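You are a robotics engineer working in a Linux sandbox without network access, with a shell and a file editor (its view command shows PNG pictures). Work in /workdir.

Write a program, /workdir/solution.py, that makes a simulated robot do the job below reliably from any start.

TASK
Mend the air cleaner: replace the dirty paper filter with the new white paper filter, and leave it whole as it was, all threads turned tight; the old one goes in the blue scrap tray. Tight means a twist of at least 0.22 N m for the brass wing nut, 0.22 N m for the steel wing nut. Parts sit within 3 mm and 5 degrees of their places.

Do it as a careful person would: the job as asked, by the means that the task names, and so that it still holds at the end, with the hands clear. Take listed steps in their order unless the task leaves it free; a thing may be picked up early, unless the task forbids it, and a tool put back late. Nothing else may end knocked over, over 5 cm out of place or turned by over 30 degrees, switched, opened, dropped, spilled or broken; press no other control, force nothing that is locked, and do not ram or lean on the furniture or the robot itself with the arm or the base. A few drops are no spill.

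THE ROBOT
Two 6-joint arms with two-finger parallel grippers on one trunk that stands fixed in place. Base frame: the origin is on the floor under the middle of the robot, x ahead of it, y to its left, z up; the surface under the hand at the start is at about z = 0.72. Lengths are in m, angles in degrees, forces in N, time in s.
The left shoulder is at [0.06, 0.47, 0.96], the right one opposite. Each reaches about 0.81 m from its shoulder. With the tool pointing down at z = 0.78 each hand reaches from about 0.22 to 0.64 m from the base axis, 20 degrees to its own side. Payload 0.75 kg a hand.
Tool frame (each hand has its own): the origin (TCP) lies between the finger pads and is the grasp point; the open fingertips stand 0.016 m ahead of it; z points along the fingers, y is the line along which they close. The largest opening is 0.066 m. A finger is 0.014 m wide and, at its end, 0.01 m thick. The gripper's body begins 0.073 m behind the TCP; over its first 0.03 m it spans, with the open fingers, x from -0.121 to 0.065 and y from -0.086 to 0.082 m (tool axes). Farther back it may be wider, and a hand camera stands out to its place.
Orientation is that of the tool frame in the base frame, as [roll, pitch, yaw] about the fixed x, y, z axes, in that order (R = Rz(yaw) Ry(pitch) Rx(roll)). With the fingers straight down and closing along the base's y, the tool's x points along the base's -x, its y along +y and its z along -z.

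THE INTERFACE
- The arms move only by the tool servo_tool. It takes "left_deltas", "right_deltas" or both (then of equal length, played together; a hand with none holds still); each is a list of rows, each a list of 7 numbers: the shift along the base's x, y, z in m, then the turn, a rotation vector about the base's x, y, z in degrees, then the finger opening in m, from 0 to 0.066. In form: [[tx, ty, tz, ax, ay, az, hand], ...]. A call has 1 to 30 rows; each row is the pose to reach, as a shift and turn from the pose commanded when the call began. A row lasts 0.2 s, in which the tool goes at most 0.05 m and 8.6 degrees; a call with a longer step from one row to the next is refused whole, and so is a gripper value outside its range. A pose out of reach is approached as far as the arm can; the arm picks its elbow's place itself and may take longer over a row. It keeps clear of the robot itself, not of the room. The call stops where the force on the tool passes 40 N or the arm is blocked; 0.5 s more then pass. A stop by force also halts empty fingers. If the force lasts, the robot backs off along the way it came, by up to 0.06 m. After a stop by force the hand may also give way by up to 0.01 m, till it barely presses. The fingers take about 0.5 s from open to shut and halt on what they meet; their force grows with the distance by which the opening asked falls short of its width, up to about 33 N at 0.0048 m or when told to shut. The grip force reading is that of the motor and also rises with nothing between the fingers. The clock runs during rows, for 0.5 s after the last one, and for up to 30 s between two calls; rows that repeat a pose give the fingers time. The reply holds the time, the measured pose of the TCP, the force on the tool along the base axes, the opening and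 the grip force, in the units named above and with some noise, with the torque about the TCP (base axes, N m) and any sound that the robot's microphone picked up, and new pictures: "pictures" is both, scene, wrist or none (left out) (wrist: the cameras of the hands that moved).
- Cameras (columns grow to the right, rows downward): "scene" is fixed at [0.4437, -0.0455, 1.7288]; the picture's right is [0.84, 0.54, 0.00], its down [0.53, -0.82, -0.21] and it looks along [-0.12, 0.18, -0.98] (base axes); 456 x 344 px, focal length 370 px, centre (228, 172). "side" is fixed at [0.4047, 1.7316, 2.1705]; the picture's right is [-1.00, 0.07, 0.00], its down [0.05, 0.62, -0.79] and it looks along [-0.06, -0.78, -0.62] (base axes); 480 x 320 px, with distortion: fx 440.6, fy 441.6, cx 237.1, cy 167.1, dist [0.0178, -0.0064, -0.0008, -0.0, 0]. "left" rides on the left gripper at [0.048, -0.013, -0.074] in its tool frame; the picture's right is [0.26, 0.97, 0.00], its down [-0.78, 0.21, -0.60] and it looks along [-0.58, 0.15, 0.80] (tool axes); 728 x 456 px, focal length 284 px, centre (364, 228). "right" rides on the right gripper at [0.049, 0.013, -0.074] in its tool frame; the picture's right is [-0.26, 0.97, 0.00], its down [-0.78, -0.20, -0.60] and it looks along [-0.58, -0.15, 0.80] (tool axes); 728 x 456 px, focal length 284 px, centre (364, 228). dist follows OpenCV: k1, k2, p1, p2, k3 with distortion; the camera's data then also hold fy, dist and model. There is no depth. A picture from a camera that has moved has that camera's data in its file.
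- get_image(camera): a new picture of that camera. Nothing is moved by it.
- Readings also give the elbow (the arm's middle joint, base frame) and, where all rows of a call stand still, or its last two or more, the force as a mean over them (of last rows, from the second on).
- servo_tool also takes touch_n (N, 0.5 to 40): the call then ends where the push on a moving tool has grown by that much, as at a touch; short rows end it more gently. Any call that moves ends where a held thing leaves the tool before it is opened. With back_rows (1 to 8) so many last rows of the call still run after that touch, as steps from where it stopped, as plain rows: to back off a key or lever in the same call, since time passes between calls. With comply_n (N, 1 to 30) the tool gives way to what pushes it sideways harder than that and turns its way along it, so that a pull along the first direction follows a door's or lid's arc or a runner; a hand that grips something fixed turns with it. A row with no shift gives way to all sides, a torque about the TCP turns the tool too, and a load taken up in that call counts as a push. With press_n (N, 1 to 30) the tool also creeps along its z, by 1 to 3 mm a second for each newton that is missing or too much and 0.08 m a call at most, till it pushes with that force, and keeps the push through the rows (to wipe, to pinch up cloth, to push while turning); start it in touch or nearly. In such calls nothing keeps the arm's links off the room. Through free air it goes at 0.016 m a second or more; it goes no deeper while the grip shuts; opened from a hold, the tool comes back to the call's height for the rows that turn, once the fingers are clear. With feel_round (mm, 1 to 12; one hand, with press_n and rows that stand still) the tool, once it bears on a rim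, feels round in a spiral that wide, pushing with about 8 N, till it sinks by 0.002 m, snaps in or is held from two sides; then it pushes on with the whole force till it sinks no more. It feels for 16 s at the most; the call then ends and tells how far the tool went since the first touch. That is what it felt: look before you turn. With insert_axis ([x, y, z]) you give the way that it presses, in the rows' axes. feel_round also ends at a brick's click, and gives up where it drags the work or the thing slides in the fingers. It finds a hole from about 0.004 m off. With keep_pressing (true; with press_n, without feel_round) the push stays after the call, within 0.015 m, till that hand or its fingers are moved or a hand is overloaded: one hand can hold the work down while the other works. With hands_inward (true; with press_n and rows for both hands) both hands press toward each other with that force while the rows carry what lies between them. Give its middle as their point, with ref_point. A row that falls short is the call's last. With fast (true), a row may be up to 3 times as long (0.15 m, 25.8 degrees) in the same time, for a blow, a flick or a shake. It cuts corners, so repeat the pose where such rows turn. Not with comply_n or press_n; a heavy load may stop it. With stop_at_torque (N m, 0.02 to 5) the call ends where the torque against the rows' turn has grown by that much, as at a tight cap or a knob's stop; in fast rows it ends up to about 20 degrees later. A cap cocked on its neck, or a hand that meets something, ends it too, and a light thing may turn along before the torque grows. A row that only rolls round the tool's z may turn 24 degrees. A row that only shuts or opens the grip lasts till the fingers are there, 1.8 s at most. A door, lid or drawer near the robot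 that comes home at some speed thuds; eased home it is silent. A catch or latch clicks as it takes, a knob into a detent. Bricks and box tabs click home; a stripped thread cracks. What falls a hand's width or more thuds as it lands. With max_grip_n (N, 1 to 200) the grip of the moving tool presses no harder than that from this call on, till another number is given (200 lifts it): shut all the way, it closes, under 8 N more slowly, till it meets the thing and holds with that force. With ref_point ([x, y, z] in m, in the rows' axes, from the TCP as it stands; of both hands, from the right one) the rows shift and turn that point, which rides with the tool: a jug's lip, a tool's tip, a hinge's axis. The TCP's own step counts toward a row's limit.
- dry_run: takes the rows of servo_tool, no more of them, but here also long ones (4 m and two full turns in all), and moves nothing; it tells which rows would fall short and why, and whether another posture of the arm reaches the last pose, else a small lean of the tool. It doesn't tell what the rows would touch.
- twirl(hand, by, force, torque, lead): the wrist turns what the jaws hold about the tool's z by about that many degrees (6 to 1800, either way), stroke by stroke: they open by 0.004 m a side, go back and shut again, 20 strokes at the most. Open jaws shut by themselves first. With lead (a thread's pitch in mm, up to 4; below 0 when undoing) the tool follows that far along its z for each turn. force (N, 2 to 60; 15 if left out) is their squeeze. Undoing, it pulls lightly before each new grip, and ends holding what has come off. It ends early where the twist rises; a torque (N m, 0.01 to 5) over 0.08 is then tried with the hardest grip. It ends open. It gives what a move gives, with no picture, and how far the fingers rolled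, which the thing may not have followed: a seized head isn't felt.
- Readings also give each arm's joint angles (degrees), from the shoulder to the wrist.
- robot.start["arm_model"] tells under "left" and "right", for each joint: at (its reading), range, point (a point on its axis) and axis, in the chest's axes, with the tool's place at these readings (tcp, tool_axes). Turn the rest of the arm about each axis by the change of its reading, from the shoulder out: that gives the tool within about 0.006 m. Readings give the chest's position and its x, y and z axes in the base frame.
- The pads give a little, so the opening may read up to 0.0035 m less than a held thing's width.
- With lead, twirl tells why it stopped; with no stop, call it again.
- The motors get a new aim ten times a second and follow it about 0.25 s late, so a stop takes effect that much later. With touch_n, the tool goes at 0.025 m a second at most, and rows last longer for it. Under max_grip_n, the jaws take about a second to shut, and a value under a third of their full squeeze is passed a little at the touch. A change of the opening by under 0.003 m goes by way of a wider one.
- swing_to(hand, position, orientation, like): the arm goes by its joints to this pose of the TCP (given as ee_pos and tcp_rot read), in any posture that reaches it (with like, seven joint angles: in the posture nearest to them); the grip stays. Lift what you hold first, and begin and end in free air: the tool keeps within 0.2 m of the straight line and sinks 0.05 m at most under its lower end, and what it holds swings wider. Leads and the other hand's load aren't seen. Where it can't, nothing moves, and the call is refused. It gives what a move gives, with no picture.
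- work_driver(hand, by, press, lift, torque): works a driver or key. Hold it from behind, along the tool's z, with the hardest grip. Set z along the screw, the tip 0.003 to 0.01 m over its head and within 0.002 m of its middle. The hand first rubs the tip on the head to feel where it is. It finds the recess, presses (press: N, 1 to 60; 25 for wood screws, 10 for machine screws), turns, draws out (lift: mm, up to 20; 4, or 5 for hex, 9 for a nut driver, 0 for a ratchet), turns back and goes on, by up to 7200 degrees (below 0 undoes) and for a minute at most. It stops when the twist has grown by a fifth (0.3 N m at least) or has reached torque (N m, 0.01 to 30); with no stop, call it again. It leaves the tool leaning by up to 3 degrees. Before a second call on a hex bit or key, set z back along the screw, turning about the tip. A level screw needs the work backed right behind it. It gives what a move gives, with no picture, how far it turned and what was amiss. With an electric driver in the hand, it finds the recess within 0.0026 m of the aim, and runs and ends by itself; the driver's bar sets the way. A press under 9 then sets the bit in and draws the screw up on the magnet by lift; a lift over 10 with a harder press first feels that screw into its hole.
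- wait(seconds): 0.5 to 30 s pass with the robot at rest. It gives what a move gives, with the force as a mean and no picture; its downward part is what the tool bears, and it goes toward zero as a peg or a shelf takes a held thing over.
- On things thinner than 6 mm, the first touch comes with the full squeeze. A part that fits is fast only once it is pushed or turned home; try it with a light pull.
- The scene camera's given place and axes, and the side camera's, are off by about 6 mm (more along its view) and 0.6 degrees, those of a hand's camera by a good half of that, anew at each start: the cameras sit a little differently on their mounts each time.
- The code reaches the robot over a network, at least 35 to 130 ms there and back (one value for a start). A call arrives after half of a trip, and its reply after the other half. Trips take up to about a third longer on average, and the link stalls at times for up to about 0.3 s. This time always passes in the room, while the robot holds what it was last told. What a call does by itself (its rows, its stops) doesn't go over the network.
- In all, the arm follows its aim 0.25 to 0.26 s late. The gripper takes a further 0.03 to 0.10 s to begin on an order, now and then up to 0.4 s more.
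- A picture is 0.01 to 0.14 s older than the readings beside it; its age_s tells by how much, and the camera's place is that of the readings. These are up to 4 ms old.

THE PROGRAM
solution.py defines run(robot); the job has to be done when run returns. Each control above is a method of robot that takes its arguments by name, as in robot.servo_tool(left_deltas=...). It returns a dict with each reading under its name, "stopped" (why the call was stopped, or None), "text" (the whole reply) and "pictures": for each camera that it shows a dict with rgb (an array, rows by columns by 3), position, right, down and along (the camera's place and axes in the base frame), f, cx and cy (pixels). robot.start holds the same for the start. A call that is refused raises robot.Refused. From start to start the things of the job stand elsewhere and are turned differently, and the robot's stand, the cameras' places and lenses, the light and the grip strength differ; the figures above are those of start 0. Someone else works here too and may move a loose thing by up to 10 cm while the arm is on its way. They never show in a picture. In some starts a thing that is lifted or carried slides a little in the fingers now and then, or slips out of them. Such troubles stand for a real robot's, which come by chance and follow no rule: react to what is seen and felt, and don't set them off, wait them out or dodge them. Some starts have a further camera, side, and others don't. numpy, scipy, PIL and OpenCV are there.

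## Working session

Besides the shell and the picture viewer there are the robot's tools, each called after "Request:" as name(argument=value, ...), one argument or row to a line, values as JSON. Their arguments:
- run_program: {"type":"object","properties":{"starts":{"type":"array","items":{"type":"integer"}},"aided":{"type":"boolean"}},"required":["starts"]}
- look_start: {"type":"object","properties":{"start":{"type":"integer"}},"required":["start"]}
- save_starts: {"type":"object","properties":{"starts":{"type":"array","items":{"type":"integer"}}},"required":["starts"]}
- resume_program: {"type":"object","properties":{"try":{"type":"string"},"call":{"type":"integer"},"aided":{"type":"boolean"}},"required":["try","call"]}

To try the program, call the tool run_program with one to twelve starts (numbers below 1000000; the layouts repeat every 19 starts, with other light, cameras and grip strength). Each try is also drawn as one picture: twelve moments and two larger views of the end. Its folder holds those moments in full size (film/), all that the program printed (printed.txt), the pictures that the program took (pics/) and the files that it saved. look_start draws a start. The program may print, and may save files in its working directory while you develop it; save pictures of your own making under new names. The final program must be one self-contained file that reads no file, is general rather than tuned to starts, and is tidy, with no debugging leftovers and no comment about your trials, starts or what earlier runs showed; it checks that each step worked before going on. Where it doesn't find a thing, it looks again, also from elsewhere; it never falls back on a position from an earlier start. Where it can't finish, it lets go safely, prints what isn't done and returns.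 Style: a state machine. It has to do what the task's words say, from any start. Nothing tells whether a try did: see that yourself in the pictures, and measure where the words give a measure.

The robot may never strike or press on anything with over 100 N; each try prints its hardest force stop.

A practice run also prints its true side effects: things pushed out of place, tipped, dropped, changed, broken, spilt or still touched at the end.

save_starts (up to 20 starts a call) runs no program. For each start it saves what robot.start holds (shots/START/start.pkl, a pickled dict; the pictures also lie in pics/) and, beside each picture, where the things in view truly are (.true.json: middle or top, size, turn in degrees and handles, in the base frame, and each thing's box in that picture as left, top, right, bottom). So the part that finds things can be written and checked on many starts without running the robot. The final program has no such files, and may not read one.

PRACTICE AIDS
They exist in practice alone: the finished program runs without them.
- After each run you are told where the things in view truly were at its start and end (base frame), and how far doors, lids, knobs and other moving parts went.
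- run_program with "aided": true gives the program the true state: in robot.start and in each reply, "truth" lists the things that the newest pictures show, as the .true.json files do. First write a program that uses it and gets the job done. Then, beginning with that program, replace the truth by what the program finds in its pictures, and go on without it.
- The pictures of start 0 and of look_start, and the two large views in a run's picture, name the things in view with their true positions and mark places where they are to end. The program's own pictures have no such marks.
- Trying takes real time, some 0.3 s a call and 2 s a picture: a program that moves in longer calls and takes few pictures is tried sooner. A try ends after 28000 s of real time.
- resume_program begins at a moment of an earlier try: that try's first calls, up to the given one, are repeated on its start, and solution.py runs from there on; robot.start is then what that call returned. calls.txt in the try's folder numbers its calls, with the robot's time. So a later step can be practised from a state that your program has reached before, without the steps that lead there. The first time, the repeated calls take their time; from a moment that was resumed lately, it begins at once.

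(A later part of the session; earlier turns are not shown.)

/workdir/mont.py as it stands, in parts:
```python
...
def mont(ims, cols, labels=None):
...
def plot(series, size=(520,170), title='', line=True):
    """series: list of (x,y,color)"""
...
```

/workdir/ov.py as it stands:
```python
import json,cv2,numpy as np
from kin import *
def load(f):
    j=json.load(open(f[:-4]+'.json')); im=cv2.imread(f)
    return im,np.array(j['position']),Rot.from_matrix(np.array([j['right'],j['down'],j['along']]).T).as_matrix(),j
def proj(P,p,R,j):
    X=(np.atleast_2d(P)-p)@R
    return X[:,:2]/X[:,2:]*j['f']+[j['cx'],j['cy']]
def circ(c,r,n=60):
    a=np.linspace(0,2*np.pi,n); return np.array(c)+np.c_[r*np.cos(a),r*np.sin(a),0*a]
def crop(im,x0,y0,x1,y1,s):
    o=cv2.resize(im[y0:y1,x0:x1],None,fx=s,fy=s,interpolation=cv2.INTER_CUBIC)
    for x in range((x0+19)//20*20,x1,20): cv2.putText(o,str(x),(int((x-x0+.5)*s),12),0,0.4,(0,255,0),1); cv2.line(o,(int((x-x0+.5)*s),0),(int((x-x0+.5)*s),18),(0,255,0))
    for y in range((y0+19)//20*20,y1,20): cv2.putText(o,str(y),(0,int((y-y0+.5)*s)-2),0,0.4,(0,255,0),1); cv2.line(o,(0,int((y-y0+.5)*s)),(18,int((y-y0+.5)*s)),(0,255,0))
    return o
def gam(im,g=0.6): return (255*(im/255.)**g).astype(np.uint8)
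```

View /workdir/tmp/a.png

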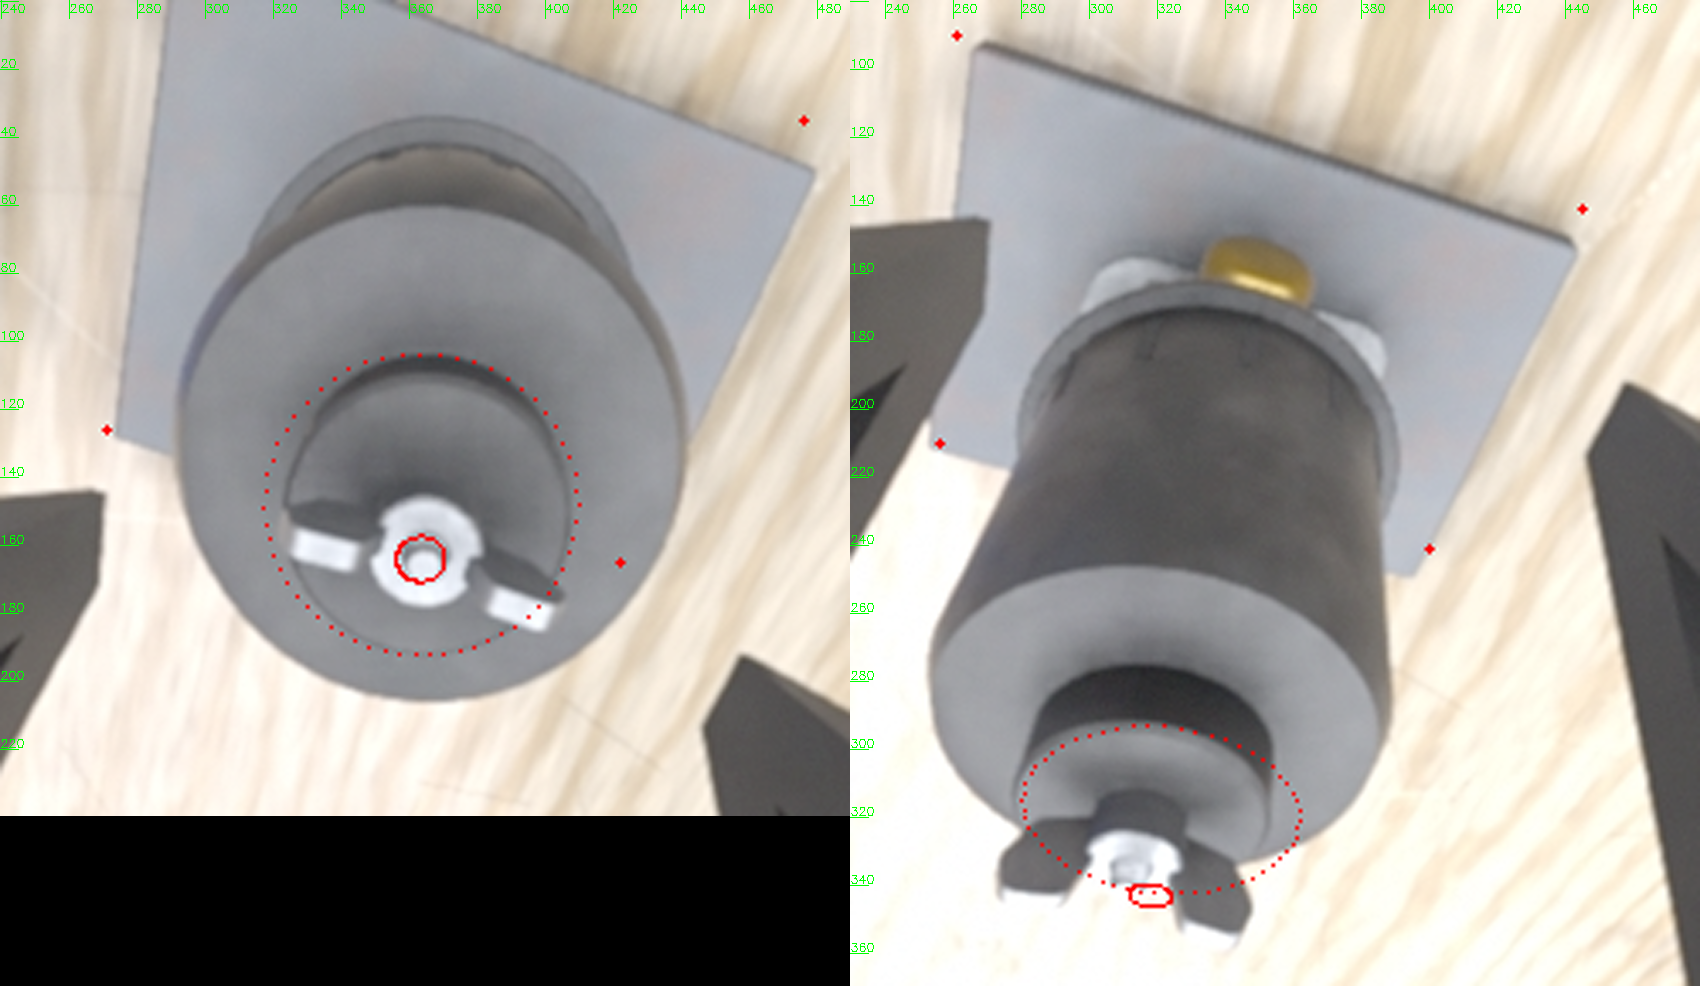

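```bash
cd /workdir; cat > dev2.py <<'EOF'
import numpy as np, pickle, cv2, os
from scipy.spatial.transform import Rotation as Rot
J6=[0,1,3,4,5,6]
def rv2m(v): return Rot.from_rotvec(v).as_matrix()
def m2rv(R): return Rot.from_matrix(R).as_rotvec()
def Rm(rpy): return Rot.from_euler('xyz', rpy, degrees=True).as_matrix()
def Rz(a): return rv2m([0,0,np.radians(a)])
def down(yaw=0.0,lean=0.0):
    return Rz(yaw) @ rv2m([0,-np.radians(lean),0]) @ np.diag([-1.,1.,-1.])
class Kin:
    def __init__(s,start,h):
        m=start['arm_model'][h]
        s.at=np.radians(m['at'])[J6]
        s.pt=np.array(m['point'])[J6]+np.array(start['chest position'])
        s.ax=np.array(m['axis'])[J6]; s.ax/=np.linalg.norm(s.ax,axis=1)[:,None]
        s.tcp=np.array(m['tcp'])+np.array(start['chest position'])
        s.R=Rot.from_matrix(np.array(m['tool_axes']).T).as_matrix()
    def fk(s,q):
        R=np.eye(3); t=np.zeros(3); A=[];P=[]
        for i in range(6):
            A.append(R@s.ax[i]); P.append(R@s.pt[i]+t)
            Ri=rv2m(s.ax[i]*(q[i]-s.at[i]))
            t=R@(s.pt[i]-Ri@s.pt[i])+t; R=R@Ri
        p=R@s.tcp+t
        A=np.array(A);P=np.array(P)
        return p,R@s.R,np.vstack([np.cross(A,p-P).T,A.T])
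    def ik(s,p,R,q,n=50):
        q=np.array(q,float)
        for i in range(n):
            p0,R0,J=s.fk(q)
            e=np.r_[p-p0,m2rv(R@R0.T)]
            if np.linalg.norm(e)<1e-6: break
            dq=np.linalg.solve(J.T@J+1e-6*np.eye(6),J.T@e)
            q+=dq*min(1,0.3/np.abs(dq).max())
        return q,np.linalg.norm(e)
DEAD=np.radians([0.22,1.05,0.55,0.28,0.35,0.3])
SAG=np.radians([0,0.1,-0.8,0,0.2,0])
class Arm:
    def __init__(s,d,h,model):
        s.d=d; s.h=h; s.K=Kin(model,h); s.e=np.zeros(6); s.w=0.066
        s.sh=s.K.pt[1]
    def pose(s): return np.array(s.d.last[s.h+'_ee_pos']), Rm(s.d.last[s.h+'_tcp_rot'])
    def q(s): return s.K.ik(*s.pose(),np.radians(s.d.last[s.h+'_joint angles'])[J6])[0]
    def az(s,p): return np.degrees(np.arctan2(p[1]-s.sh[1],p[0]-s.sh[0]))
    def servo(s,rows,**k):
        k.setdefault('pictures','none')
        return s.d.call('servo_tool',**{s.h+'_deltas':[[float(x) for x in r] for r in rows]},**k)
    def path(s,p,R,w=None,step=0.025,astep=6,hold=1,tolq=0.06,**k):
        if w is not None: s.w=w
        p0,R0=s.pose(); q=s.q(); rv=m2rv(R@R0.T)
        n=int(min(30-hold,max(1,np.ceil(np.linalg.norm(p-p0)/step),np.ceil(np.degrees(np.linalg.norm(rv))/astep))))
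        qc0=q+SAG+s.e; pc0,Rc0,_=s.K.fk(qc0); e=s.e.copy(); rows=[]; qa=q.copy(); qi=q
        for i in range(1,n+1):
            qi,res=s.K.ik(p0+(p-p0)*i/n,rv2m(rv*i/n)@R0,qi)
            go=np.abs(qi-qa)>np.radians(tolq)
            e=np.where(go,np.sign(qi-qa)*DEAD,e*0.8); qa=np.where(go,qi,qa)
            pc,Rc,_=s.K.fk(qa+SAG+e)
            rows.append([*(pc-pc0),*np.degrees(m2rv(Rc@Rc0.T)),s.w])
        o=s.servo(rows+[rows[-1]]*hold,**k)
        q1=s.q()
        moved=np.abs(q1-q)>np.radians(0.15)
        s.e=np.where(moved,e,np.clip(e+qa-q1,-DEAD*0.999,DEAD*0.999))
        return o
    def goto(s,p,R,tol=0.0008,atol=0.4,it=5,**k):
        p=np.array(p,float)
        for i in range(it):
            o=s.path(p,R,**k)
            p1,R1=s.pose(); ep=p1-p; er=np.degrees(m2rv(R1@R.T))
            if s.d.verbose: print('   goto',len(s.d.log)-1,np.round(ep*1000,1),np.round(er,1),o['stopped'] or '')
            if (np.linalg.norm(ep)<tol and np.linalg.norm(er)<atol) or o['stopped']: break
        return o
    def grip(s,w,hold=2,**k):
        s.w=w; o=s.servo([[0,0,0,0,0,0,w]]*(1+hold),**k); s.show('grip'); return o
    def roll(s,ang,dz=0,astep=15,**k):
        z=s.pose()[1][:,2]; n=int(np.ceil(abs(ang)/astep))
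        return s.servo([[0,0,dz*i/n,*(z*ang*i/n),s.w] for i in range(1,n+1)],**k)
    def show(s,tag=''):
        o=s.d.last;h=s.h
        print(len(s.d.log)-1,tag,o[h+'_ee_pos'],o[h+'_tcp_rot'],'F',o[h+'_contact_force'],'M',o[h+'_moment'],'w',o[h+'_width'],o[h+'_gripper_force'],'j7',o[h+'_joint angles'][6],o['stopped'] or '', s.d.extra)
class Dev:
    def __init__(s, robot, start=0):
        s.r=robot; s.last=dict(robot.start); s.log=[('start',{},robot.start)]; s.verbose=True; s.extra=''
        model=robot.start if 'arm_model' in robot.start else pickle.load(open(f'/workdir/shots/{start}/start.pkl','rb'))
        s.L=Arm(s,'left',model); s.R=Arm(s,'right',model)
    def call(s,name,**k):
        o=getattr(s.r,name)(**k)
        s.log.append((name,k,{a:b for a,b in o.items() if a!='pictures'}))
        if 'left_ee_pos' in o:
            s.last={**s.last,**o}
            s.extra=' | '.join(l for l in o['text'].split('\n') if not l.startswith(('left_','right_','time_s','chest','left joints','right joints')))
        return o
    def pic(s,c,*names):
        o=s.call('get_image',camera=c)
        for t in o.get('truth',[]):
            if any(n in t['name'] for n in names): print('     truth',t['name'],t.get('centre'),t.get('yaw'),t.get('tilt'),t.get('size'),t.get('foot_top_z'))
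        return o
    def save(s):
        pickle.dump(s.log,open('log.pkl','wb'))
def truth(o,name):
    for t in o['truth']:
        if t['name']==name: return t
EOF
cat dev2.py > solution.py; cat >> solution.py <<'EOF'
def run(robot):
    d=Dev(robot); L=d.L
    c=np.array(truth(robot.start,'steel wing nut')['centre'])
    d.R.goto([0.3,-0.3,1.05],down(),it=1)
    L.goto(c+[0,0,0.05],down(0),it=2)
    L.goto(c+[0,0,0.04],down(-90),w=0.05)
    d.pic('left','nut')
    L.goto(c+[0,0,0.012],down(-90),step=0.01)
    d.pic('left','nut')
    L.grip(0.0,max_grip_n=20)
    d.pic('left','nut','base')
    for i in range(6):
        L.roll(-30); L.show('roll'); d.pic('left','nut')
    L.grip(0.05)
    d.pic('left','nut','base')
    d.save()
EOF
```

```text
(no output)
```

Request:
run_program(
  starts=[4],
  aided=true,
)

```text
start 4: the program ran to its end; ended at 29 s after 31 calls; force stops 0; side effects: none; picture: runs/004_start4/film.png
truly, at the start (base frame, m): white paper filter middle [0.35, 0.269, 0.75], turned -111.0 degrees; air cleaner cover middle [0.355, 0.05, 0.837], turned -90.0 degrees; steel wing nut middle [0.355, 0.05, 0.897], turned -90.0 degrees; scrap top [0.35, -0.15, 0.724], turned -90.0 degrees; air cleaner base middle [0.355, 0.05, 0.81], turned -90.0 degrees; blue scrap tray middle [0.35, -0.15, 0.735], turned -90.0 degrees
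truly, at the end (base frame, m): white paper filter middle [0.35, 0.269, 0.75], turned -111.0 degrees; air cleaner cover middle [0.355, 0.05, 0.837], turned -90.0 degrees; steel wing nut middle [0.355, 0.05, 0.897], turned 75.0 degrees; scrap top [0.35, -0.15, 0.724], turned -90.0 degrees; air cleaner base middle [0.355, 0.05, 0.81], turned -90.0 degrees; blue scrap tray middle [0.35, -0.15, 0.735], turned -90.0 degrees; microfibre cloth middle [0.39, -0.471, 0.723]; torch middle [0.595, -0.28, 0.742], turned -90.0 degrees
0.1 -0.1] 
   goto 4 [-0.3 -0.9  5.5] [-0.6  1.5  0.2] 
   goto 5 [-0.5 -0.8 -1.5] [ 0.2 -0.1 -0. ] 
   goto 6 [ 1.4  1.2 -1.4] [0.2 0.1 0. ] 
   goto 7 [-1.7 -0.5 -1. ] [ 0.1  0.4 -0.1] 
   goto 8 [ 3.2  1.9 -1. ] [ 0.4 -0.4  0.2] 
     truth steel wing nut [0.355, 0.05, 0.897] -90.0 0 [0.037, 0.015, 0.018] [0.888, 0.906]
   goto 10 [-2.3 -2.1 -4.4] [0.1 0.7 0. ] 
   goto 11 [ 1.5  1.2 -2.7] [ 0.4 -0.  -0.2] 
   goto 12 [-0.7 -0.7 -1.8] [0.2 0.  0.2] 
   goto 13 [1.2 0.2 0.3] [-0.2 -0.   0.2] 
   goto 14 [-2.1 -0.2  0.6] [ 0.3 -0.  -0.6] 
     truth steel wing nut [0.355, 0.05, 0.897] -90.0 0 [0.037, 0.015, 0.018] [0.888, 0.906]
16 grip [0.3559, 0.0525, 0.91] [179.6, -0.5, 89.6] F [12.6, -14.3, -0.2] M [0.21, 0.2, -0.01] w 0.014 19.9 j7 -35.4  
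     truth steel wing nut [0.355, 0.05, 0.897] -90.0 0 [0.037, 0.015, 0.018] [0.888, 0.906]
     truth air cleaner base [0.355, 0.05, 0.81] -90.0 0 [0.16, 0.12, 0.181] [0.72, 0.901]
18 roll [0.3568, 0.0545, 0.9101] [178.3, -0.6, 119.0] F [8.7, -5.8, 0.2] M [-0.19, -0.08, -0.06] w 0.0134 17.5 j7 -5.5  
     truth steel wing nut [0.355, 0.05, 0.897] -88.0 0 [0.037, 0.015, 0.018] [0.888, 0.906]
20 roll [0.3561, 0.0553, 0.9107] [176.9, 0.4, 148.9] F [3.6, -0.8, 0.5] M [0.05, 0.06, -0.03] w 0.0133 19.7 j7 25.1  
     truth steel wing nut [0.355, 0.05, 0.897] -58.0 0 [0.037, 0.015, 0.018] [0.888, 0.906]
22 roll [0.3543, 0.0545, 0.9125] [176.7, 3.1, 179.3] F [-0.6, 4.7, -4.5] M [-0.19, -0.06, 0.02] w 0.008 6.1 j7 56.7  
     truth steel wing nut [0.355, 0.05, 0.897] -6.0 0 [0.037, 0.015, 0.018] [0.888, 0.906]
24 roll [0.3542, 0.0552, 0.9134] [178.4, 5.4, -151.1] F [-2.2, 7.7, -7.6] M [0.05, 0.09, -0.01] w 0.0054 19.7 j7 86.9  
     truth steel wing nut [0.355, 0.05, 0.897] 20.0 0 [0.037, 0.015, 0.018] [0.888, 0.906]
26 roll [0.354, 0.0546, 0.9157] [-178.1, 6.6, -120.9] F [-5.7, 14.0, -9.2] M [-0.23, -0.05, -0.02] w 0.0035 12.9 j7 117.5  
     truth steel wing nut [0.355, 0.05, 0.897] 53.0 0 [0.037, 0.015, 0.018] [0.888, 0.906]
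28 roll [0.353, 0.056, 0.9165] [-174.6, 5.8, -91.0] F [-4.5, 8.1, -2.3] M [0.12, 0.06, 0.0] w 0.0 2.1 j7 147.8  
     truth steel wing nut [0.355, 0.05, 0.897] 74.0 0 [0.037, 0.015, 0.018] [0.888, 0.906]
30 grip [0.3516, 0.0537, 0.9168] [-174.4, 5.5, -90.8] F [-2.5, 4.7, -2.3] M [0.3, 0.11, -0.02] w 0.0493 0.1 j7 148.3  
     truth steel wing nut [0.355, 0.05, 0.897] 75.0 0 [0.037, 0.015, 0.018] [0.888, 0.906]
     truth air cleaner base [0.355, 0.05, 0.81] -90.0 0 [0.16, 0.12, 0.181] [0.72, 0.901]
```

```bash
cd /workdir; cat > show.py <<'EOF'
import sys,glob
from mont import *
from ov import gam
run=sys.argv[1]; pat=sys.argv[2]; cols=int(sys.argv[3]); 
box=list(map(int,sys.argv[4].split(','))) if len(sys.argv)>4 else [0,0,728,456]
sc=float(sys.argv[5]) if len(sys.argv)>5 else 1
sl=sys.argv[6] if len(sys.argv)>6 else '1:'
d=glob.glob(f'runs/{run}*')[0]
fs=sorted(glob.glob(f'{d}/pics/*{pat}.png'))
fs=eval(f'fs[{sl}]') if ':' in sl else [fs[int(i)] for i in sl.split(',')]
ims=[cv2.resize(gam(cv2.imread(f),0.75)[box[1]:box[3],box[0]:box[2]],None,fx=sc,fy=sc,interpolation=cv2.INTER_CUBIC if sc>1 else cv2.INTER_AREA) for f in fs]
cv2.imwrite('tmp/a.png',mont(ims,cols,[f.split('/')[-1][:-4] for f in fs]))
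EOF
python3 show.py 004 left 4 250,80,490,300 1.6; head -8 runs/004_start4/printed.txt
```

```text
   goto 1 [ 0.5 -0.3  5. ] [ 0.2 -0.1  0.1] 
   goto 2 [-2.1  3.  -5.8] [0.3 0.3 0.1] 
   goto 3 [ 0.4 -1.   0.8] [ 0.5 -0.1 -0.1] 
   goto 4 [-0.3 -0.9  5.5] [-0.6  1.5  0.2] 
   goto 5 [-0.5 -0.8 -1.5] [ 0.2 -0.1 -0. ] 
   goto 6 [ 1.4  1.2 -1.4] [0.2 0.1 0. ] 
   goto 7 [-1.7 -0.5 -1. ] [ 0.1  0.4 -0.1] 
   goto 8 [ 3.2  1.9 -1. ] [ 0.4 -0.4  0.2] 
```

View /workdir/tmp/a.png

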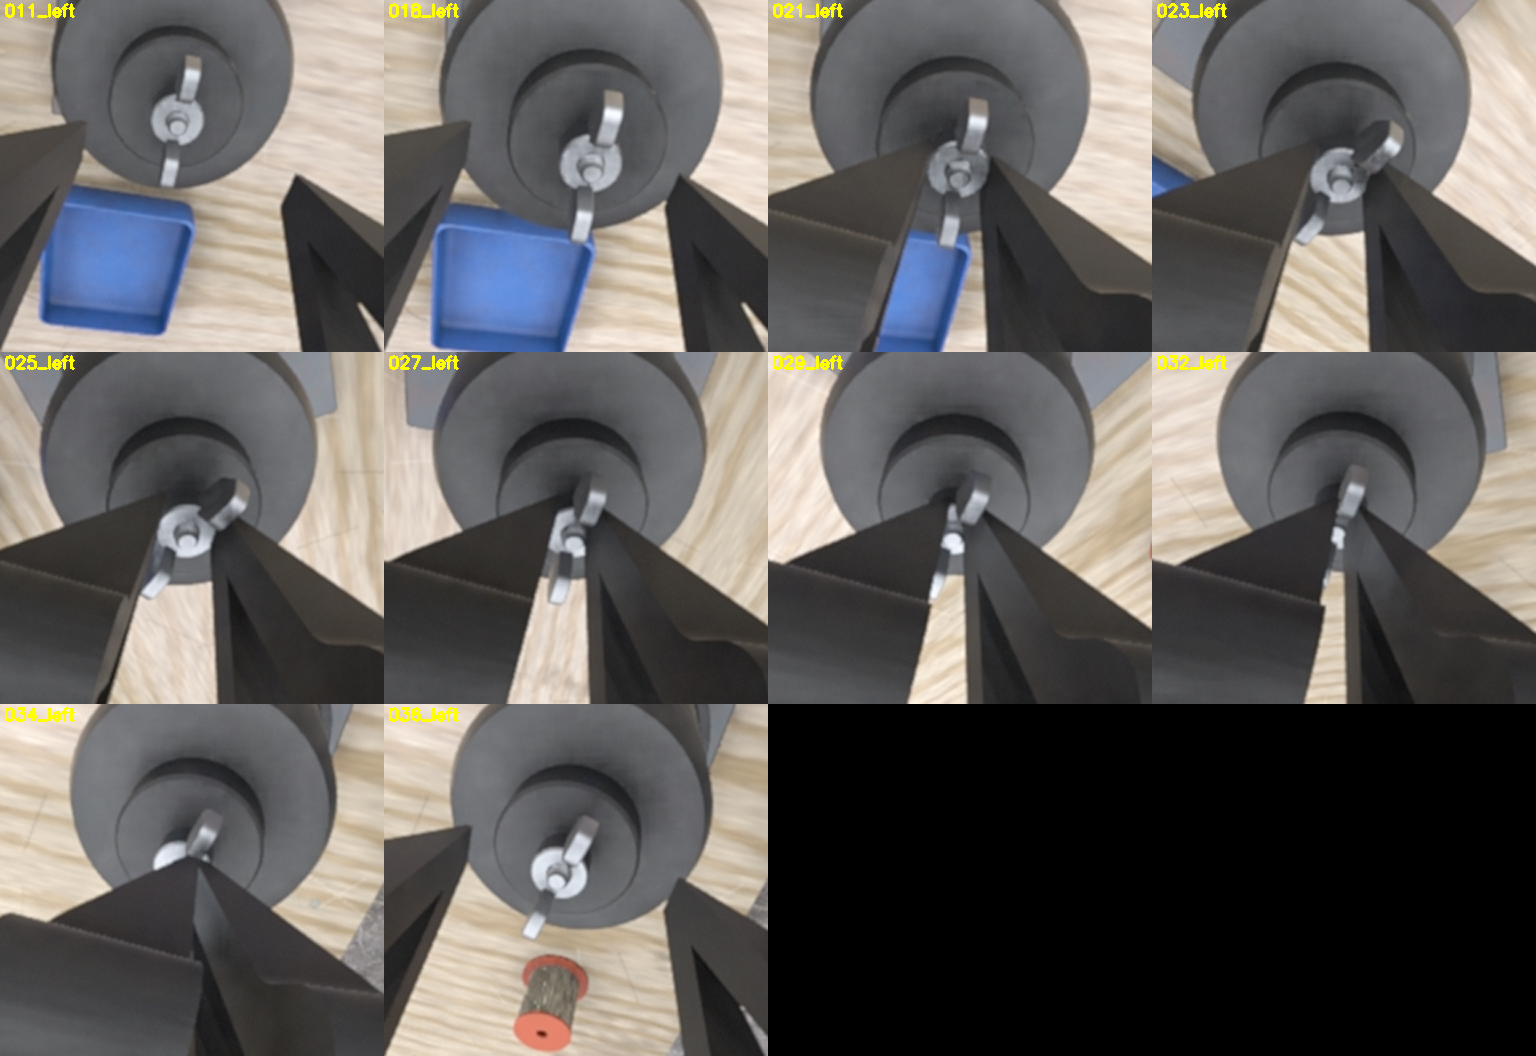

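```bash
cd /workdir; cat dev2.py > solution.py; cat >> solution.py <<'EOF'
def run(robot):
    d=Dev(robot); L=d.L; d.verbose=False
    pc,Rc=L.pose(); qc=L.q()
    d.R.goto([0.3,-0.3,1.05],down(),it=1)
    def to(q,n=1,hold=3):
        nonlocal pc,Rc,qc
        rows=[]
        for i in range(1,n+1):
            p,R,_=L.K.fk(qc+(q-qc)*i/n)
            rows.append([*(p-pc),*np.degrees(m2rv(R@Rc.T)),0.066])
        L.servo(rows+[rows[-1]]*hold); pc,Rc,qc=p,R,q.copy()
    rng=np.random.default_rng(1)
    for P in ([0.33,0.2,0.95],[0.43,0.06,0.97]):
        q0=L.K.ik(np.array(P),down(-50),qc)[0]
        to(q0,15)
        st=np.radians([0.08,0.25,0.15,0.12,0.12,0.12])
        for s in (1,-1,1):
            for i in range(14): to(qc+s*st)
        for i in range(45):
            to(q0+rng.normal(size=6)*np.radians([0.5,1.3,1.0,0.6,0.6,0.6]),2)
    d.save()
EOF
```

```text
(no output)
```

Request:
run_program(
  starts=[4],
)

```text
start 4: the program ran to its end; ended at 264 s after 177 calls; force stops 0; side effects: none; picture: runs/005_start4/film.png
truly, at the start (base frame, m): white paper filter middle [0.35, 0.269, 0.75], turned -111.0 degrees; air cleaner cover middle [0.355, 0.05, 0.837], turned -90.0 degrees; steel wing nut middle [0.355, 0.05, 0.897], turned -90.0 degrees; scrap top [0.35, -0.15, 0.724], turned -90.0 degrees; air cleaner base middle [0.355, 0.05, 0.81], turned -90.0 degrees; blue scrap tray middle [0.35, -0.15, 0.735], turned -90.0 degrees
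truly, at the end (base frame, m): white paper filter middle [0.35, 0.269, 0.75], turned -111.0 degrees; air cleaner cover middle [0.355, 0.05, 0.837], turned -90.0 degrees; steel wing nut middle [0.355, 0.05, 0.897], turned -90.0 degrees; scrap top [0.35, -0.15, 0.724], turned -90.0 degrees; air cleaner base middle [0.355, 0.05, 0.81], turned -90.0 degrees; blue scrap tray middle [0.35, -0.15, 0.735], turned -90.0 degrees; microfibre cloth middle [0.39, -0.471, 0.723]; torch middle [0.595, -0.28, 0.742], turned -90.0 degrees
```

```bash
cd /workdir; cat > id2.py <<'EOF'
import pickle,sys
from dev2 import *
from mont import *
L=pickle.load(open(sys.argv[1],'rb')); st=L[0][2]; h='left'
K=Kin(st,h)
pc=np.array(st[h+'_ee_pos']); Rc=Rm(st[h+'_tcp_rot']); qc=K.at.copy()
Q=[];QC=[];T=[];FM=[];JJ=[]
for n,k,o in L[1:]:
    if n!='servo_tool' or h+'_deltas' not in k: continue
    r=k[h+'_deltas'][-1]
    pc=pc+r[:3]; Rc=rv2m(np.radians(r[3:6]))@Rc
    qc,e=K.ik(pc,Rc,qc)
    q=K.ik(np.array(o[h+'_ee_pos']),Rm(o[h+'_tcp_rot']),np.radians(o[h+'_joint angles'])[J6])[0]
    p,R,J=K.fk(q)
    F=np.array(o[h+'_contact_force']);M=np.array(o[h+'_moment'])
    Q.append(q);QC.append(qc.copy()); T.append(np.r_[J[:3,:3].T@F,J[3:,3:].T@M]); FM.append(np.r_[F,M]);JJ.append(J)
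Q=np.degrees(Q);QC=np.degrees(QC);T=np.array(T);FM=np.array(FM)
E=QC-Q
np.set_printoptions(precision=2,suppress=True,linewidth=150)
for sl in (slice(1,88),slice(89,None)):
    A=np.c_[np.radians(E[sl]),np.ones(len(E[sl]))]
    c,*_=np.linalg.lstsq(A,FM[sl],rcond=None)
    print(Q[sl].mean(0)); print(c[:6].T); print('res',(A@c-FM[sl]).std(0))
    J=np.mean(JJ[sl],0); print('JT c');print(J.T@c[:6].T)
ims=[];n=np.arange(len(Q))
for j in range(6):
    ims+=[plot([(n,E[:,j],(0,0,0))],size=(900,170)),plot([(E[1:88,j],T[1:88,j],(0,0,0)),(E[89:,j],T[89:,j],(0,0,255))],line=False,size=(900,170))]
cv2.imwrite('tmp/a.png',mont(ims,2))
EOF
python3 id2.py runs/005_start4/log.pkl
```

```text
[ 44.78   8.28 102.19   1.3   71.46  -5.42]
[[ 148.49 -179.18  363.53   -3.06  257.17  -60.04]
 [  62.08  178.93 -346.74  132.37 -271.7    60.89]
 [   2.83  148.27  255.95  -78.28   50.36  -23.74]
 [  -0.9     1.7    -8.45    1.25  -20.29    0.15]
 [  -6.05    0.96   -8.68  -14.57  -18.17    3.79]
 [   2.23    0.6     0.02   -6.43   -0.61   -5.19]]
res [2.03 2.12 1.33 0.12 0.12 0.03]
JT c
[[ -58.45    0.17   -5.89  -27.72    3.44    5.19]
 [  -6.98  -49.89 -116.5    21.55  -52.14   13.1 ]
 [ -24.47   38.24 -235.14   41.05 -154.77   35.33]
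 [ -30.65   -0.23   -0.19  -30.52    4.28    0.18]
 [ -17.51   53.35 -110.65    8.98 -101.41   19.83]
 [   2.25    0.67   -0.26   -6.24   -1.26   -5.2 ]]
[47.91 46.85 37.86  1.28 98.21 -1.87]
[[   38.36  -334.98   391.99   -35.86  1124.2   -404.74]
 [  188.36   365.88  -440.69   126.91 -1244.47   419.75]
 [   10.95    23.68   252.01   -88.43   469.26  -167.2 ]
 [   -6.65     0.08    -3.48     5.27    -5.36    -4.34]
 [  -11.6      0.42    -4.35    -5.62    -5.99    -8.06]
 [    2.49    -0.12     0.32    -0.83     0.59    -5.28]]
res [5.5  6.04 2.7  0.15 0.14 0.02]
JT c
[[ -86.8     4.09   -0.41  -30.7    -7.9    18.22]
 [ -17.57   -7.69 -149.52   49.79 -281.93   88.83]
 [   3.72   78.66 -179.46   45.95 -431.28  139.66]
 [ -34.86    1.22    0.85  -19.49    0.51    0.67]
 [  10.2    99.51 -120.61   22.9  -337.76  106.04]
 [   2.44   -0.09    0.21   -0.42    0.36   -5.27]]
```

View /workdir/tmp/a.png

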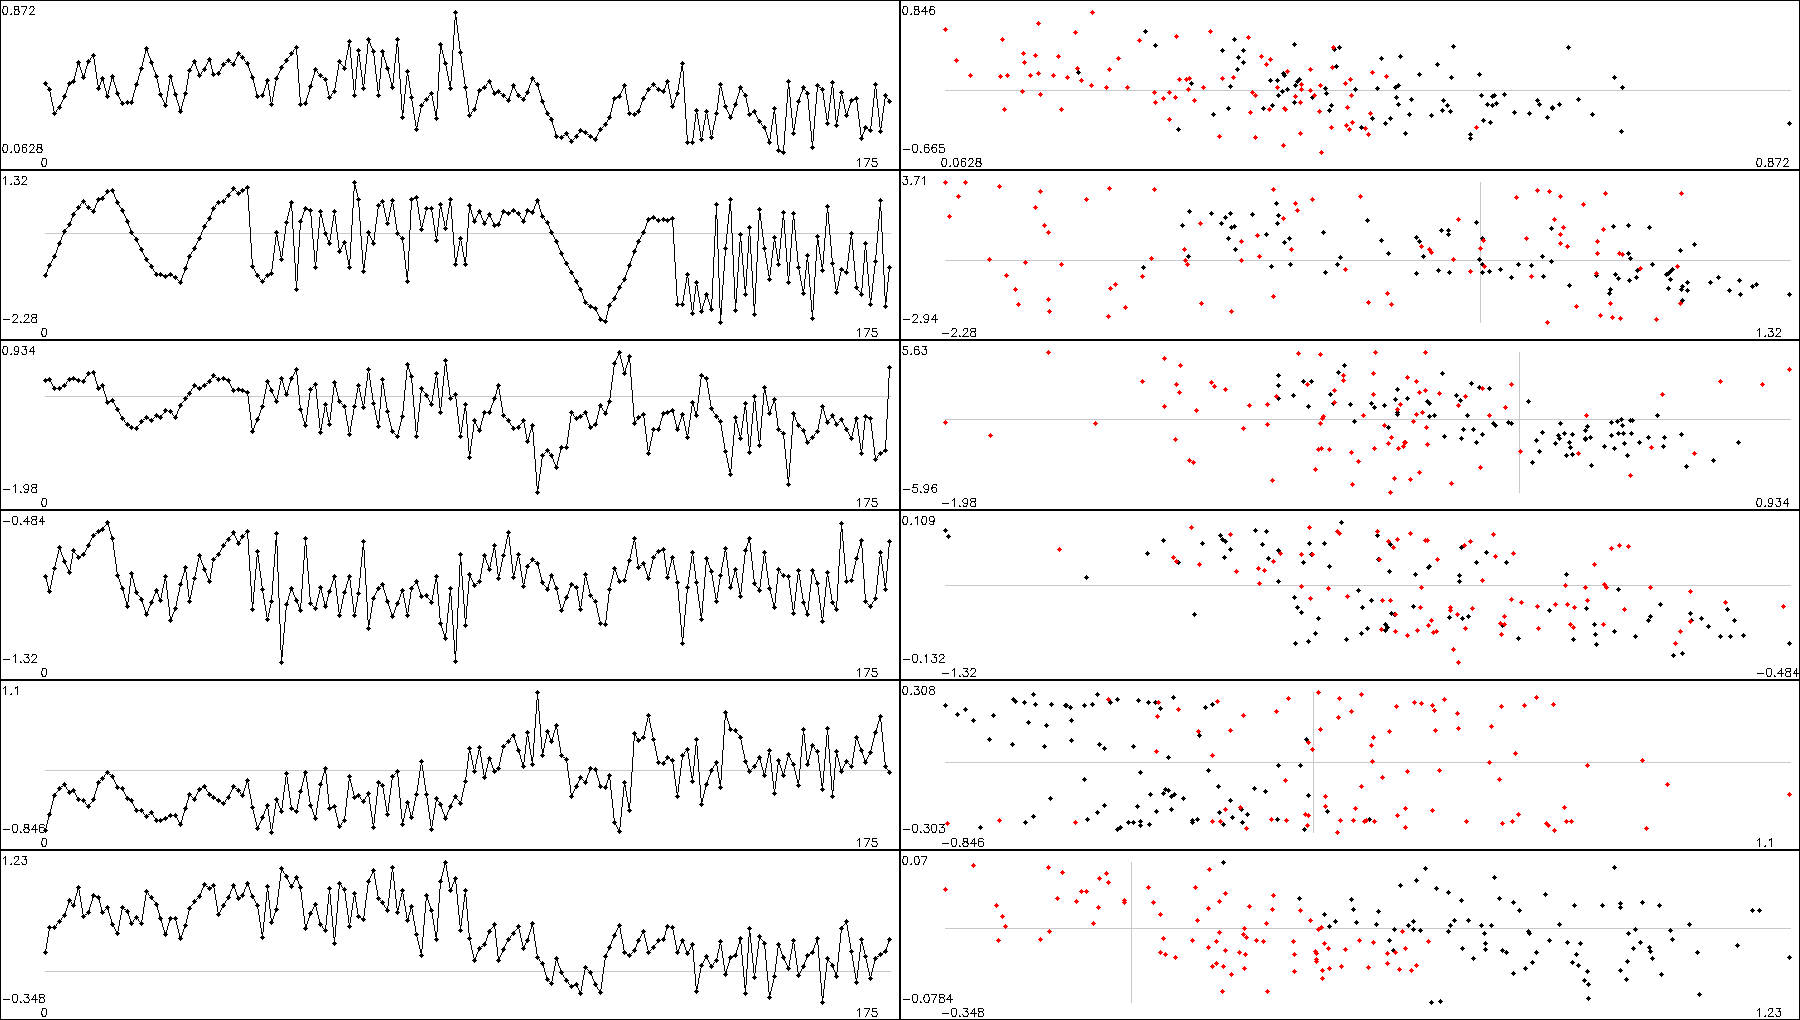

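```bash
cd /workdir; cat >> id2.py <<'EOF'
for i in list(range(0,30))+list(range(100,122)):
    o=L[i+2][2]
    print(i,np.round(QC[i]-QC[i-1],2),np.round(Q[i]-Q[i-1],2),o['left_joint angles'],np.round(T[i],2))
EOF
python3 id2.py runs/005_start4/log.pkl | tail -52 | cut -c1-200
```

```text
0 [ -3.07 -36.01  64.29  -1.13 -27.95  -3.53] [ -3.17 -35.8   64.56  -0.91 -27.14  -3.38] [44.6, 8.8, 0.0, 101.4, 0.8, 71.5, -5.2] [-0.1  -0.61 -3.99 -0.08  0.24  0.01]
1 [0.08 0.25 0.15 0.12 0.12 0.12] [ 0.11  0.    0.12  0.21 -0.1  -0.16] [44.6, 8.7, 0.0, 101.6, 1.0, 71.4, -5.5] [ 0.02  0.81 -1.95 -0.03 -0.16 -0.  ]
2 [0.08 0.25 0.15 0.12 0.12 0.12] [ 0.22  0.01  0.34 -0.01 -0.15  0.12] [44.9, 8.7, 0.0, 101.9, 1.0, 71.2, -5.2] [-0.42  0.12 -2.29  0.04 -0.12 -0.02]
3 [0.08 0.25 0.15 0.12 0.12 0.12] [ 0.05 -0.07  0.14 -0.01  0.03  0.05] [44.9, 8.7, 0.0, 102.0, 1.0, 71.2, -5.2] [-0.26 -0.64 -2.84 -0.09 -0.03 -0.08]
4 [0.08 0.25 0.15 0.12 0.12 0.12] [ 0.01 -0.06  0.11  0.21  0.07  0.05] [44.9, 8.6, 0.0, 102.1, 1.2, 71.3, -5.2] [-0.01 -0.56 -1.52 -0.04 -0.16  0.01]
5 [0.08 0.25 0.15 0.12 0.12 0.12] [ 0.    0.07  0.02  0.18  0.23 -0.05] [44.9, 8.6, 0.0, 102.2, 1.4, 71.6, -5.2] [-0.4  -0.24 -0.45  0.06 -0.16  0.  ]
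6 [0.08 0.25 0.15 0.12 0.12 0.12] [ 0.07 -0.02  0.12 -0.01  0.1   0.18] [45.0, 8.7, 0.0, 102.3, 1.4, 71.6, -5.1] [-0.3  -0.71 -1.12 -0.01 -0.26 -0.01]
7 [0.08 0.25 0.15 0.12 0.12 0.12] [-0.03  0.08  0.2   0.16  0.24 -0.07] [45.0, 8.7, 0.0, 102.5, 1.5, 71.9, -5.1] [-0.15 -0.83 -0.14 -0.09 -0.28 -0.02]
8 [0.08 0.25 0.15 0.12 0.12 0.12] [0.17 0.1  0.17 0.1  0.13 0.44] [45.1, 8.9, 0.0, 102.6, 1.6, 72.1, -4.7] [-0.08 -0.44 -0.21 -0.07 -0.19 -0.02]
9 [0.08 0.25 0.15 0.12 0.12 0.12] [-0.01  0.4  -0.01  0.06  0.21  0.08] [45.1, 9.2, 0.0, 102.6, 1.7, 72.2, -4.7] [-0.06 -0.5   0.37 -0.05 -0.22 -0.02]
10 [0.08 0.25 0.15 0.12 0.12 0.12] [ 0.04  0.36  0.12  0.06  0.02 -0.07] [45.2, 9.6, 0.0, 102.8, 1.8, 72.2, -4.7] [-0.25 -1.38 -1.45 -0.07 -0.04 -0.05]
11 [0.08 0.25 0.15 0.12 0.12 0.12] [ 0.27 -0.06  0.47  0.1  -0.11  0.14] [45.5, 9.6, 0.0, 103.2, 1.9, 72.2, -4.6] [-0.17 -1.24 -1.17 -0.09 -0.2  -0.04]
12 [0.08 0.25 0.15 0.12 0.12 0.12] [0.02 0.23 0.1  0.11 0.06 0.29] [45.5, 9.8, 0.0, 103.3, 2.0, 72.2, -4.2] [-0.3  -1.45 -1.58 -0.09 -0.13 -0.02]
13 [0.08 0.25 0.15 0.12 0.12 0.12] [0.19 0.07 0.51 0.07 0.03 0.07] [45.6, 9.8, 0.0, 103.9, 2.1, 72.2, -4.2] [-0.06 -1.44 -1.17 -0.1   0.1  -0.05]
14 [0.08 0.25 0.15 0.12 0.12 0.12] [-0.03  0.21  0.1   0.22  0.19  0.31] [45.7, 10.1, 0.0, 103.9, 2.2, 72.4, -3.8] [-0.15 -0.96 -0.5  -0.06 -0.25 -0.  ]
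15 [-0.08 -0.25 -0.15 -0.12 -0.12 -0.12] [ 0.01  0.05  0.03  0.1   0.03 -0.01] [45.7, 10.1, 0.0, 103.9, 2.3, 72.4, -3.9] [ 0.11 -1.35 -1.34 -0.05  0.25  0.01]
16 [-0.08 -0.25 -0.15 -0.12 -0.12 -0.12] [-0.02 -0.02  0.04 -0.04 -0.11 -0.41] [45.6, 10.1, 0.0, 104.0, 2.3, 72.4, -4.3] [ 0.35 -0.67 -0.64  0.02  0.24  0.03]
17 [-0.08 -0.25 -0.15 -0.12 -0.12 -0.12] [-0.08  0.02 -0.03 -0.01  0.01 -0.08] [45.6, 10.1, 0.0, 103.9, 2.3, 72.4, -4.4] [ 0.43 -0.09 -0.17  0.06  0.26  0.  ]
18 [-0.08 -0.25 -0.15 -0.12 -0.12 -0.12] [-0.08  0.04 -0.08 -0.32 -0.09  0.01] [45.5, 10.1, 0.0, 103.9, 1.9, 72.3, -4.4] [ 0.3   1.02  1.36  0.04  0.07 -0.  ]
19 [-0.08 -0.25 -0.15 -0.12 -0.12 -0.12] [-0.19 -0.08 -0.14 -0.01  0.02 -0.18] [45.3, 10.1, 0.0, 103.7, 1.9, 72.3, -4.5] [ 0.01  1.41  2.13 -0.04  0.1   0.01]
20 [-0.08 -0.25 -0.15 -0.12 -0.12 -0.12] [-0.17  0.01 -0.29 -0.08 -0.12 -0.05] [45.1, 10.1, 0.0, 103.4, 1.9, 72.2, -4.6] [-0.16  0.93  1.38  0.07  0.18  0.05]
21 [-0.08 -0.25 -0.15 -0.12 -0.12 -0.12] [-0.2  -0.01 -0.24 -0.03 -0.04 -0.49] [44.9, 10.1, 0.0, 103.2, 1.8, 72.1, -5.1] [0.46 1.3  0.66 0.06 0.25 0.06]
22 [-0.08 -0.25 -0.15 -0.12 -0.12 -0.12] [ 0.   -0.06 -0.07 -0.19 -0.19 -0.05] [44.9, 10.0, 0.0, 103.1, 1.7, 72.0, -5.2] [-0.32  2.13  1.03  0.04  0.25  0.02]
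23 [-0.08 -0.25 -0.15 -0.12 -0.12 -0.12] [ 0.   -0.05 -0.27 -0.19  0.   -0.04] [44.9, 10.0, 0.0, 102.8, 1.5, 72.0, -5.2] [ 0.06  2.21  1.8   0.09  0.08 -0.04]
24 [-0.08 -0.25 -0.15 -0.12 -0.12 -0.12] [ 0.02 -0.27 -0.11 -0.06 -0.13  0.03] [44.9, 9.7, 0.0, 102.8, 1.5, 71.8, -5.2] [ 0.49  1.61  0.49 -0.08  0.27  0.  ]
25 [-0.08 -0.25 -0.15 -0.12 -0.12 -0.12] [-0.02 -0.2  -0.28 -0.26 -0.15  0.06] [44.9, 9.6, 0.0, 102.4, 1.2, 71.7, -5.2] [-0.19  1.72  0.37  0.07  0.18  0.02]
26 [-0.08 -0.25 -0.15 -0.12 -0.12 -0.12] [-0.24 -0.29 -0.13  0.14 -0.16 -0.3 ] [44.7, 9.2, 0.0, 102.4, 1.3, 71.5, -5.4] [ 0.37  1.55  0.32 -0.05  0.16 -0.  ]
27 [-0.08 -0.25 -0.15 -0.12 -0.12 -0.12] [ 0.02 -0.17 -0.03 -0.19 -0.12 -0.12] [44.7, 9.0, 0.0, 102.3, 1.1, 71.4, -5.5] [-0.13  2.22  1.66  0.09  0.07  0.04]
28 [-0.08 -0.25 -0.15 -0.12 -0.12 -0.12] [ 0.02 -0.12 -0.4  -0.27 -0.    0.1 ] [44.7, 8.9, 0.0, 101.9, 0.9, 71.4, -5.5] [0.08 1.65 0.38 0.02 0.21 0.  ]
29 [0.08 0.25 0.15 0.12 0.12 0.12] [-0.02 -0.11  0.    0.02 -0.09 -0.03] [44.7, 8.8, 0.0, 101.9, 0.9, 71.3, -5.5] [ 0.05  1.21 -0.28 -0.09 -0.07  0.  ]
100 [0.08 0.25 0.15 0.12 0.12 0.12] [ 0.04 -0.03  0.58 -0.   -0.35  0.03] [48.5, 47.7, 0.0, 39.5, 2.2, 98.8, -1.0] [ 0.01  0.32  1.18 -0.03 -0.27 -0.03]
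101 [0.08 0.25 0.15 0.12 0.12 0.12] [-0.    0.32 -0.17  0.08  0.56 -0.07] [48.5, 48.0, 0.0, 39.5, 2.2, 99.3, -1.0] [ 0.15  1.45  3.3  -0.   -0.25 -0.04]
102 [0.08 0.25 0.15 0.12 0.12 0.12] [ 0.12 -0.06  1.53  0.15 -0.88  0.5 ] [48.6, 47.9, 0.0, 41.0, 2.4, 98.4, -0.6] [-0.42 -0.32 -0.17 -0.04 -0.14 -0.04]
103 [-0.08 -0.25 -0.15 -0.12 -0.12 -0.12] [ 0.02  0.15 -0.91 -0.01  0.76 -0.05] [48.6, 48.0, 0.0, 40.2, 2.4, 99.1, -0.6] [ 0.58  2.63  5.08 -0.   -0.28 -0.03]
104 [-0.08 -0.25 -0.15 -0.12 -0.12 -0.12] [-0.01 -0.1  -0.25 -0.08 -0.46  0.06] [48.6, 48.0, 0.0, 39.7, 2.3, 98.8, -0.6] [ 0.58 -2.94 -3.52 -0.08  0.25  0.04]
105 [-0.08 -0.25 -0.15 -0.12 -0.12 -0.12] [-0.04  0.02 -0.05 -0.21  0.03 -0.08] [48.6, 48.0, 0.0, 39.7, 2.1, 98.8, -0.6] [0.54 0.92 1.12 0.08 0.   0.03]
106 [-0.08 -0.25 -0.15 -0.12 -0.12 -0.12] [ 0.02 -0.03  0.09 -0.04 -0.35 -0.4 ] [48.6, 48.0, 0.0, 39.8, 2.1, 98.5, -1.0] [-0.04  0.35 -0.31  0.08 -0.01  0.02]
107 [-0.08 -0.25 -0.15 -0.12 -0.12 -0.12] [-0.08  0.05 -0.55  0.01  0.3   0.04] [48.5, 48.1, 0.0, 39.2, 2.1, 98.8, -1.0] [ 0.38  3.02  3.14  0.03 -0.2   0.03]
108 [-0.08 -0.25 -0.15 -0.12 -0.12 -0.12] [-0.1   0.03 -0.16 -0.2  -0.07 -0.03] [48.4, 48.1, 0.0, 39.1, 1.9, 98.7, -1.1] [ 0.16  2.66  2.74  0.09 -0.06  0.03]
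109 [-0.08 -0.25 -0.15 -0.12 -0.12 -0.12] [-0.04 -0.02 -0.88 -0.19  0.4  -0.05] [48.4, 48.1, 0.0, 38.2, 1.7, 99.2, -1.1] [ 0.16 -0.03 -0.66  0.09  0.2  -0.01]
110 [-0.08 -0.25 -0.15 -0.12 -0.12 -0.12] [-0.11 -0.02 -0.02 -0.11 -0.26 -0.13] [48.2, 48.0, 0.0, 38.1, 1.6, 98.9, -1.2] [ 0.18 -0.19 -1.92 -0.08  0.27  0.06]
111 [-0.08 -0.25 -0.15 -0.12 -0.12 -0.12] [-0.12 -0.06 -0.18  0.01 -0.26 -0.02] [48.1, 48.0, 0.0, 37.9, 1.7, 98.6, -1.3] [ 0.24 -0.8  -2.4   0.03  0.22  0.02]
112 [-0.08 -0.25 -0.15 -0.12 -0.12 -0.12] [-0.07  0.09 -0.25 -0.33 -0.04 -0.41] [48.1, 48.0, 0.0, 37.9, 1.3, 98.4, -1.7] [-0.2  -0.19 -2.04 -0.04  0.21  0.03]
113 [-0.08 -0.25 -0.15 -0.12 -0.12 -0.12] [-0.06 -0.16  0.17  0.   -0.31 -0.06] [48.0, 48.0, 0.0, 37.8, 1.3, 98.4, -1.7] [ 0.72  3.26  2.41 -0.02 -0.19  0.03]
114 [-0.08 -0.25 -0.15 -0.12 -0.12 -0.12] [-0.07 -0.19 -0.21 -0.08 -0.11  0.02] [47.9, 47.7, 0.0, 37.7, 1.2, 98.2, -1.7] [-0.01 -0.12 -2.72  0.1   0.14 -0.  ]
115 [-0.08 -0.25 -0.15 -0.12 -0.12 -0.12] [-0.14  0.04 -0.55  0.01  0.11 -0.03] [47.8, 47.7, 0.0, 37.4, 1.2, 98.1, -1.8] [ 0.11  3.01  1.96  0.04 -0.26  0.01]
116 [-0.08 -0.25 -0.15 -0.12 -0.12 -0.12] [-0.11 -0.21  0.02 -0.12 -0.1  -0.53] [47.7, 47.5, 0.0, 37.3, 1.0, 98.1, -2.3] [0.23 2.09 0.43 0.05 0.03 0.03]
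117 [0.08 0.25 0.15 0.12 0.12 0.12] [ 0.04 -0.16 -0.1  -0.09 -0.05  0.02] [47.7, 47.5, 0.0, 37.0, 1.0, 98.2, -2.3] [-0.13  1.62  0.35 -0.03 -0.08  0.02]
118 [0.08 0.25 0.15 0.12 0.12 0.12] [-0.03  0.07 -0.65 -0.01  0.78 -0.02] [47.7, 47.5, 0.0, 36.5, 1.0, 98.9, -2.3] [ 0.34  2.89  3.17 -0.02 -0.25 -0.02]
119 [0.08 0.25 0.15 0.12 0.12 0.12] [ 0.07 -0.04 -0.09  0.2   0.24  0.01] [47.8, 47.5, 0.0, 36.3, 1.1, 99.1, -2.3] [ 0.03  3.36  4.2  -0.08 -0.26 -0.02]
120 [0.08 0.25 0.15 0.12 0.12 0.12] [ 0.02  0.06  0.59  0.12 -0.55  0.42] [47.8, 47.4, 0.0, 37.1, 1.3, 98.5, -1.8] [ 0.08  1.73  2.12 -0.08 -0.19 -0.  ]
121 [0.08 0.25 0.15 0.12 0.12 0.12] [ 0.24 -0.11 -0.2   0.    0.5   0.15] [48.0, 47.4, 0.0, 36.7, 1.3, 99.1, -1.7] [-0.08  1.97  2.92 -0.03 -0.26 -0.02]
```

```bash
cd /workdir; sed -i 's/^DEAD=.*/DEAD=np.radians([0.12,1.0,0.4,0.18,0.2,0.15])/; s/astep=6,hold=1,/astep=6,hold=2,/' dev2.py
cat dev2.py > solution.py; cat >> solution.py <<'EOF'
def run(robot):
    d=Dev(robot); L=d.L
    c=np.array(truth(robot.start,'steel wing nut')['centre'])
    d.R.goto([0.3,-0.3,1.05],down(),it=1)
    L.goto(c+[0,0,0.04],down(0),w=0.055)
    d.pic('left','nut')
    L.goto(c+[0,0,0.011],down(0),step=0.01)
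    d.pic('left','nut')
    L.grip(0.0,max_grip_n=20)
    d.pic('left','nut')
    for by in (-90,-90,-180,-360,-360,-360):
        o=d.call('twirl',hand='left',by=by,force=20,lead=-1.0); L.show('twirl t=%s'%o['time_s']); d.pic('left','nut')
    d.save()
EOF
```

```text
(no output)
```

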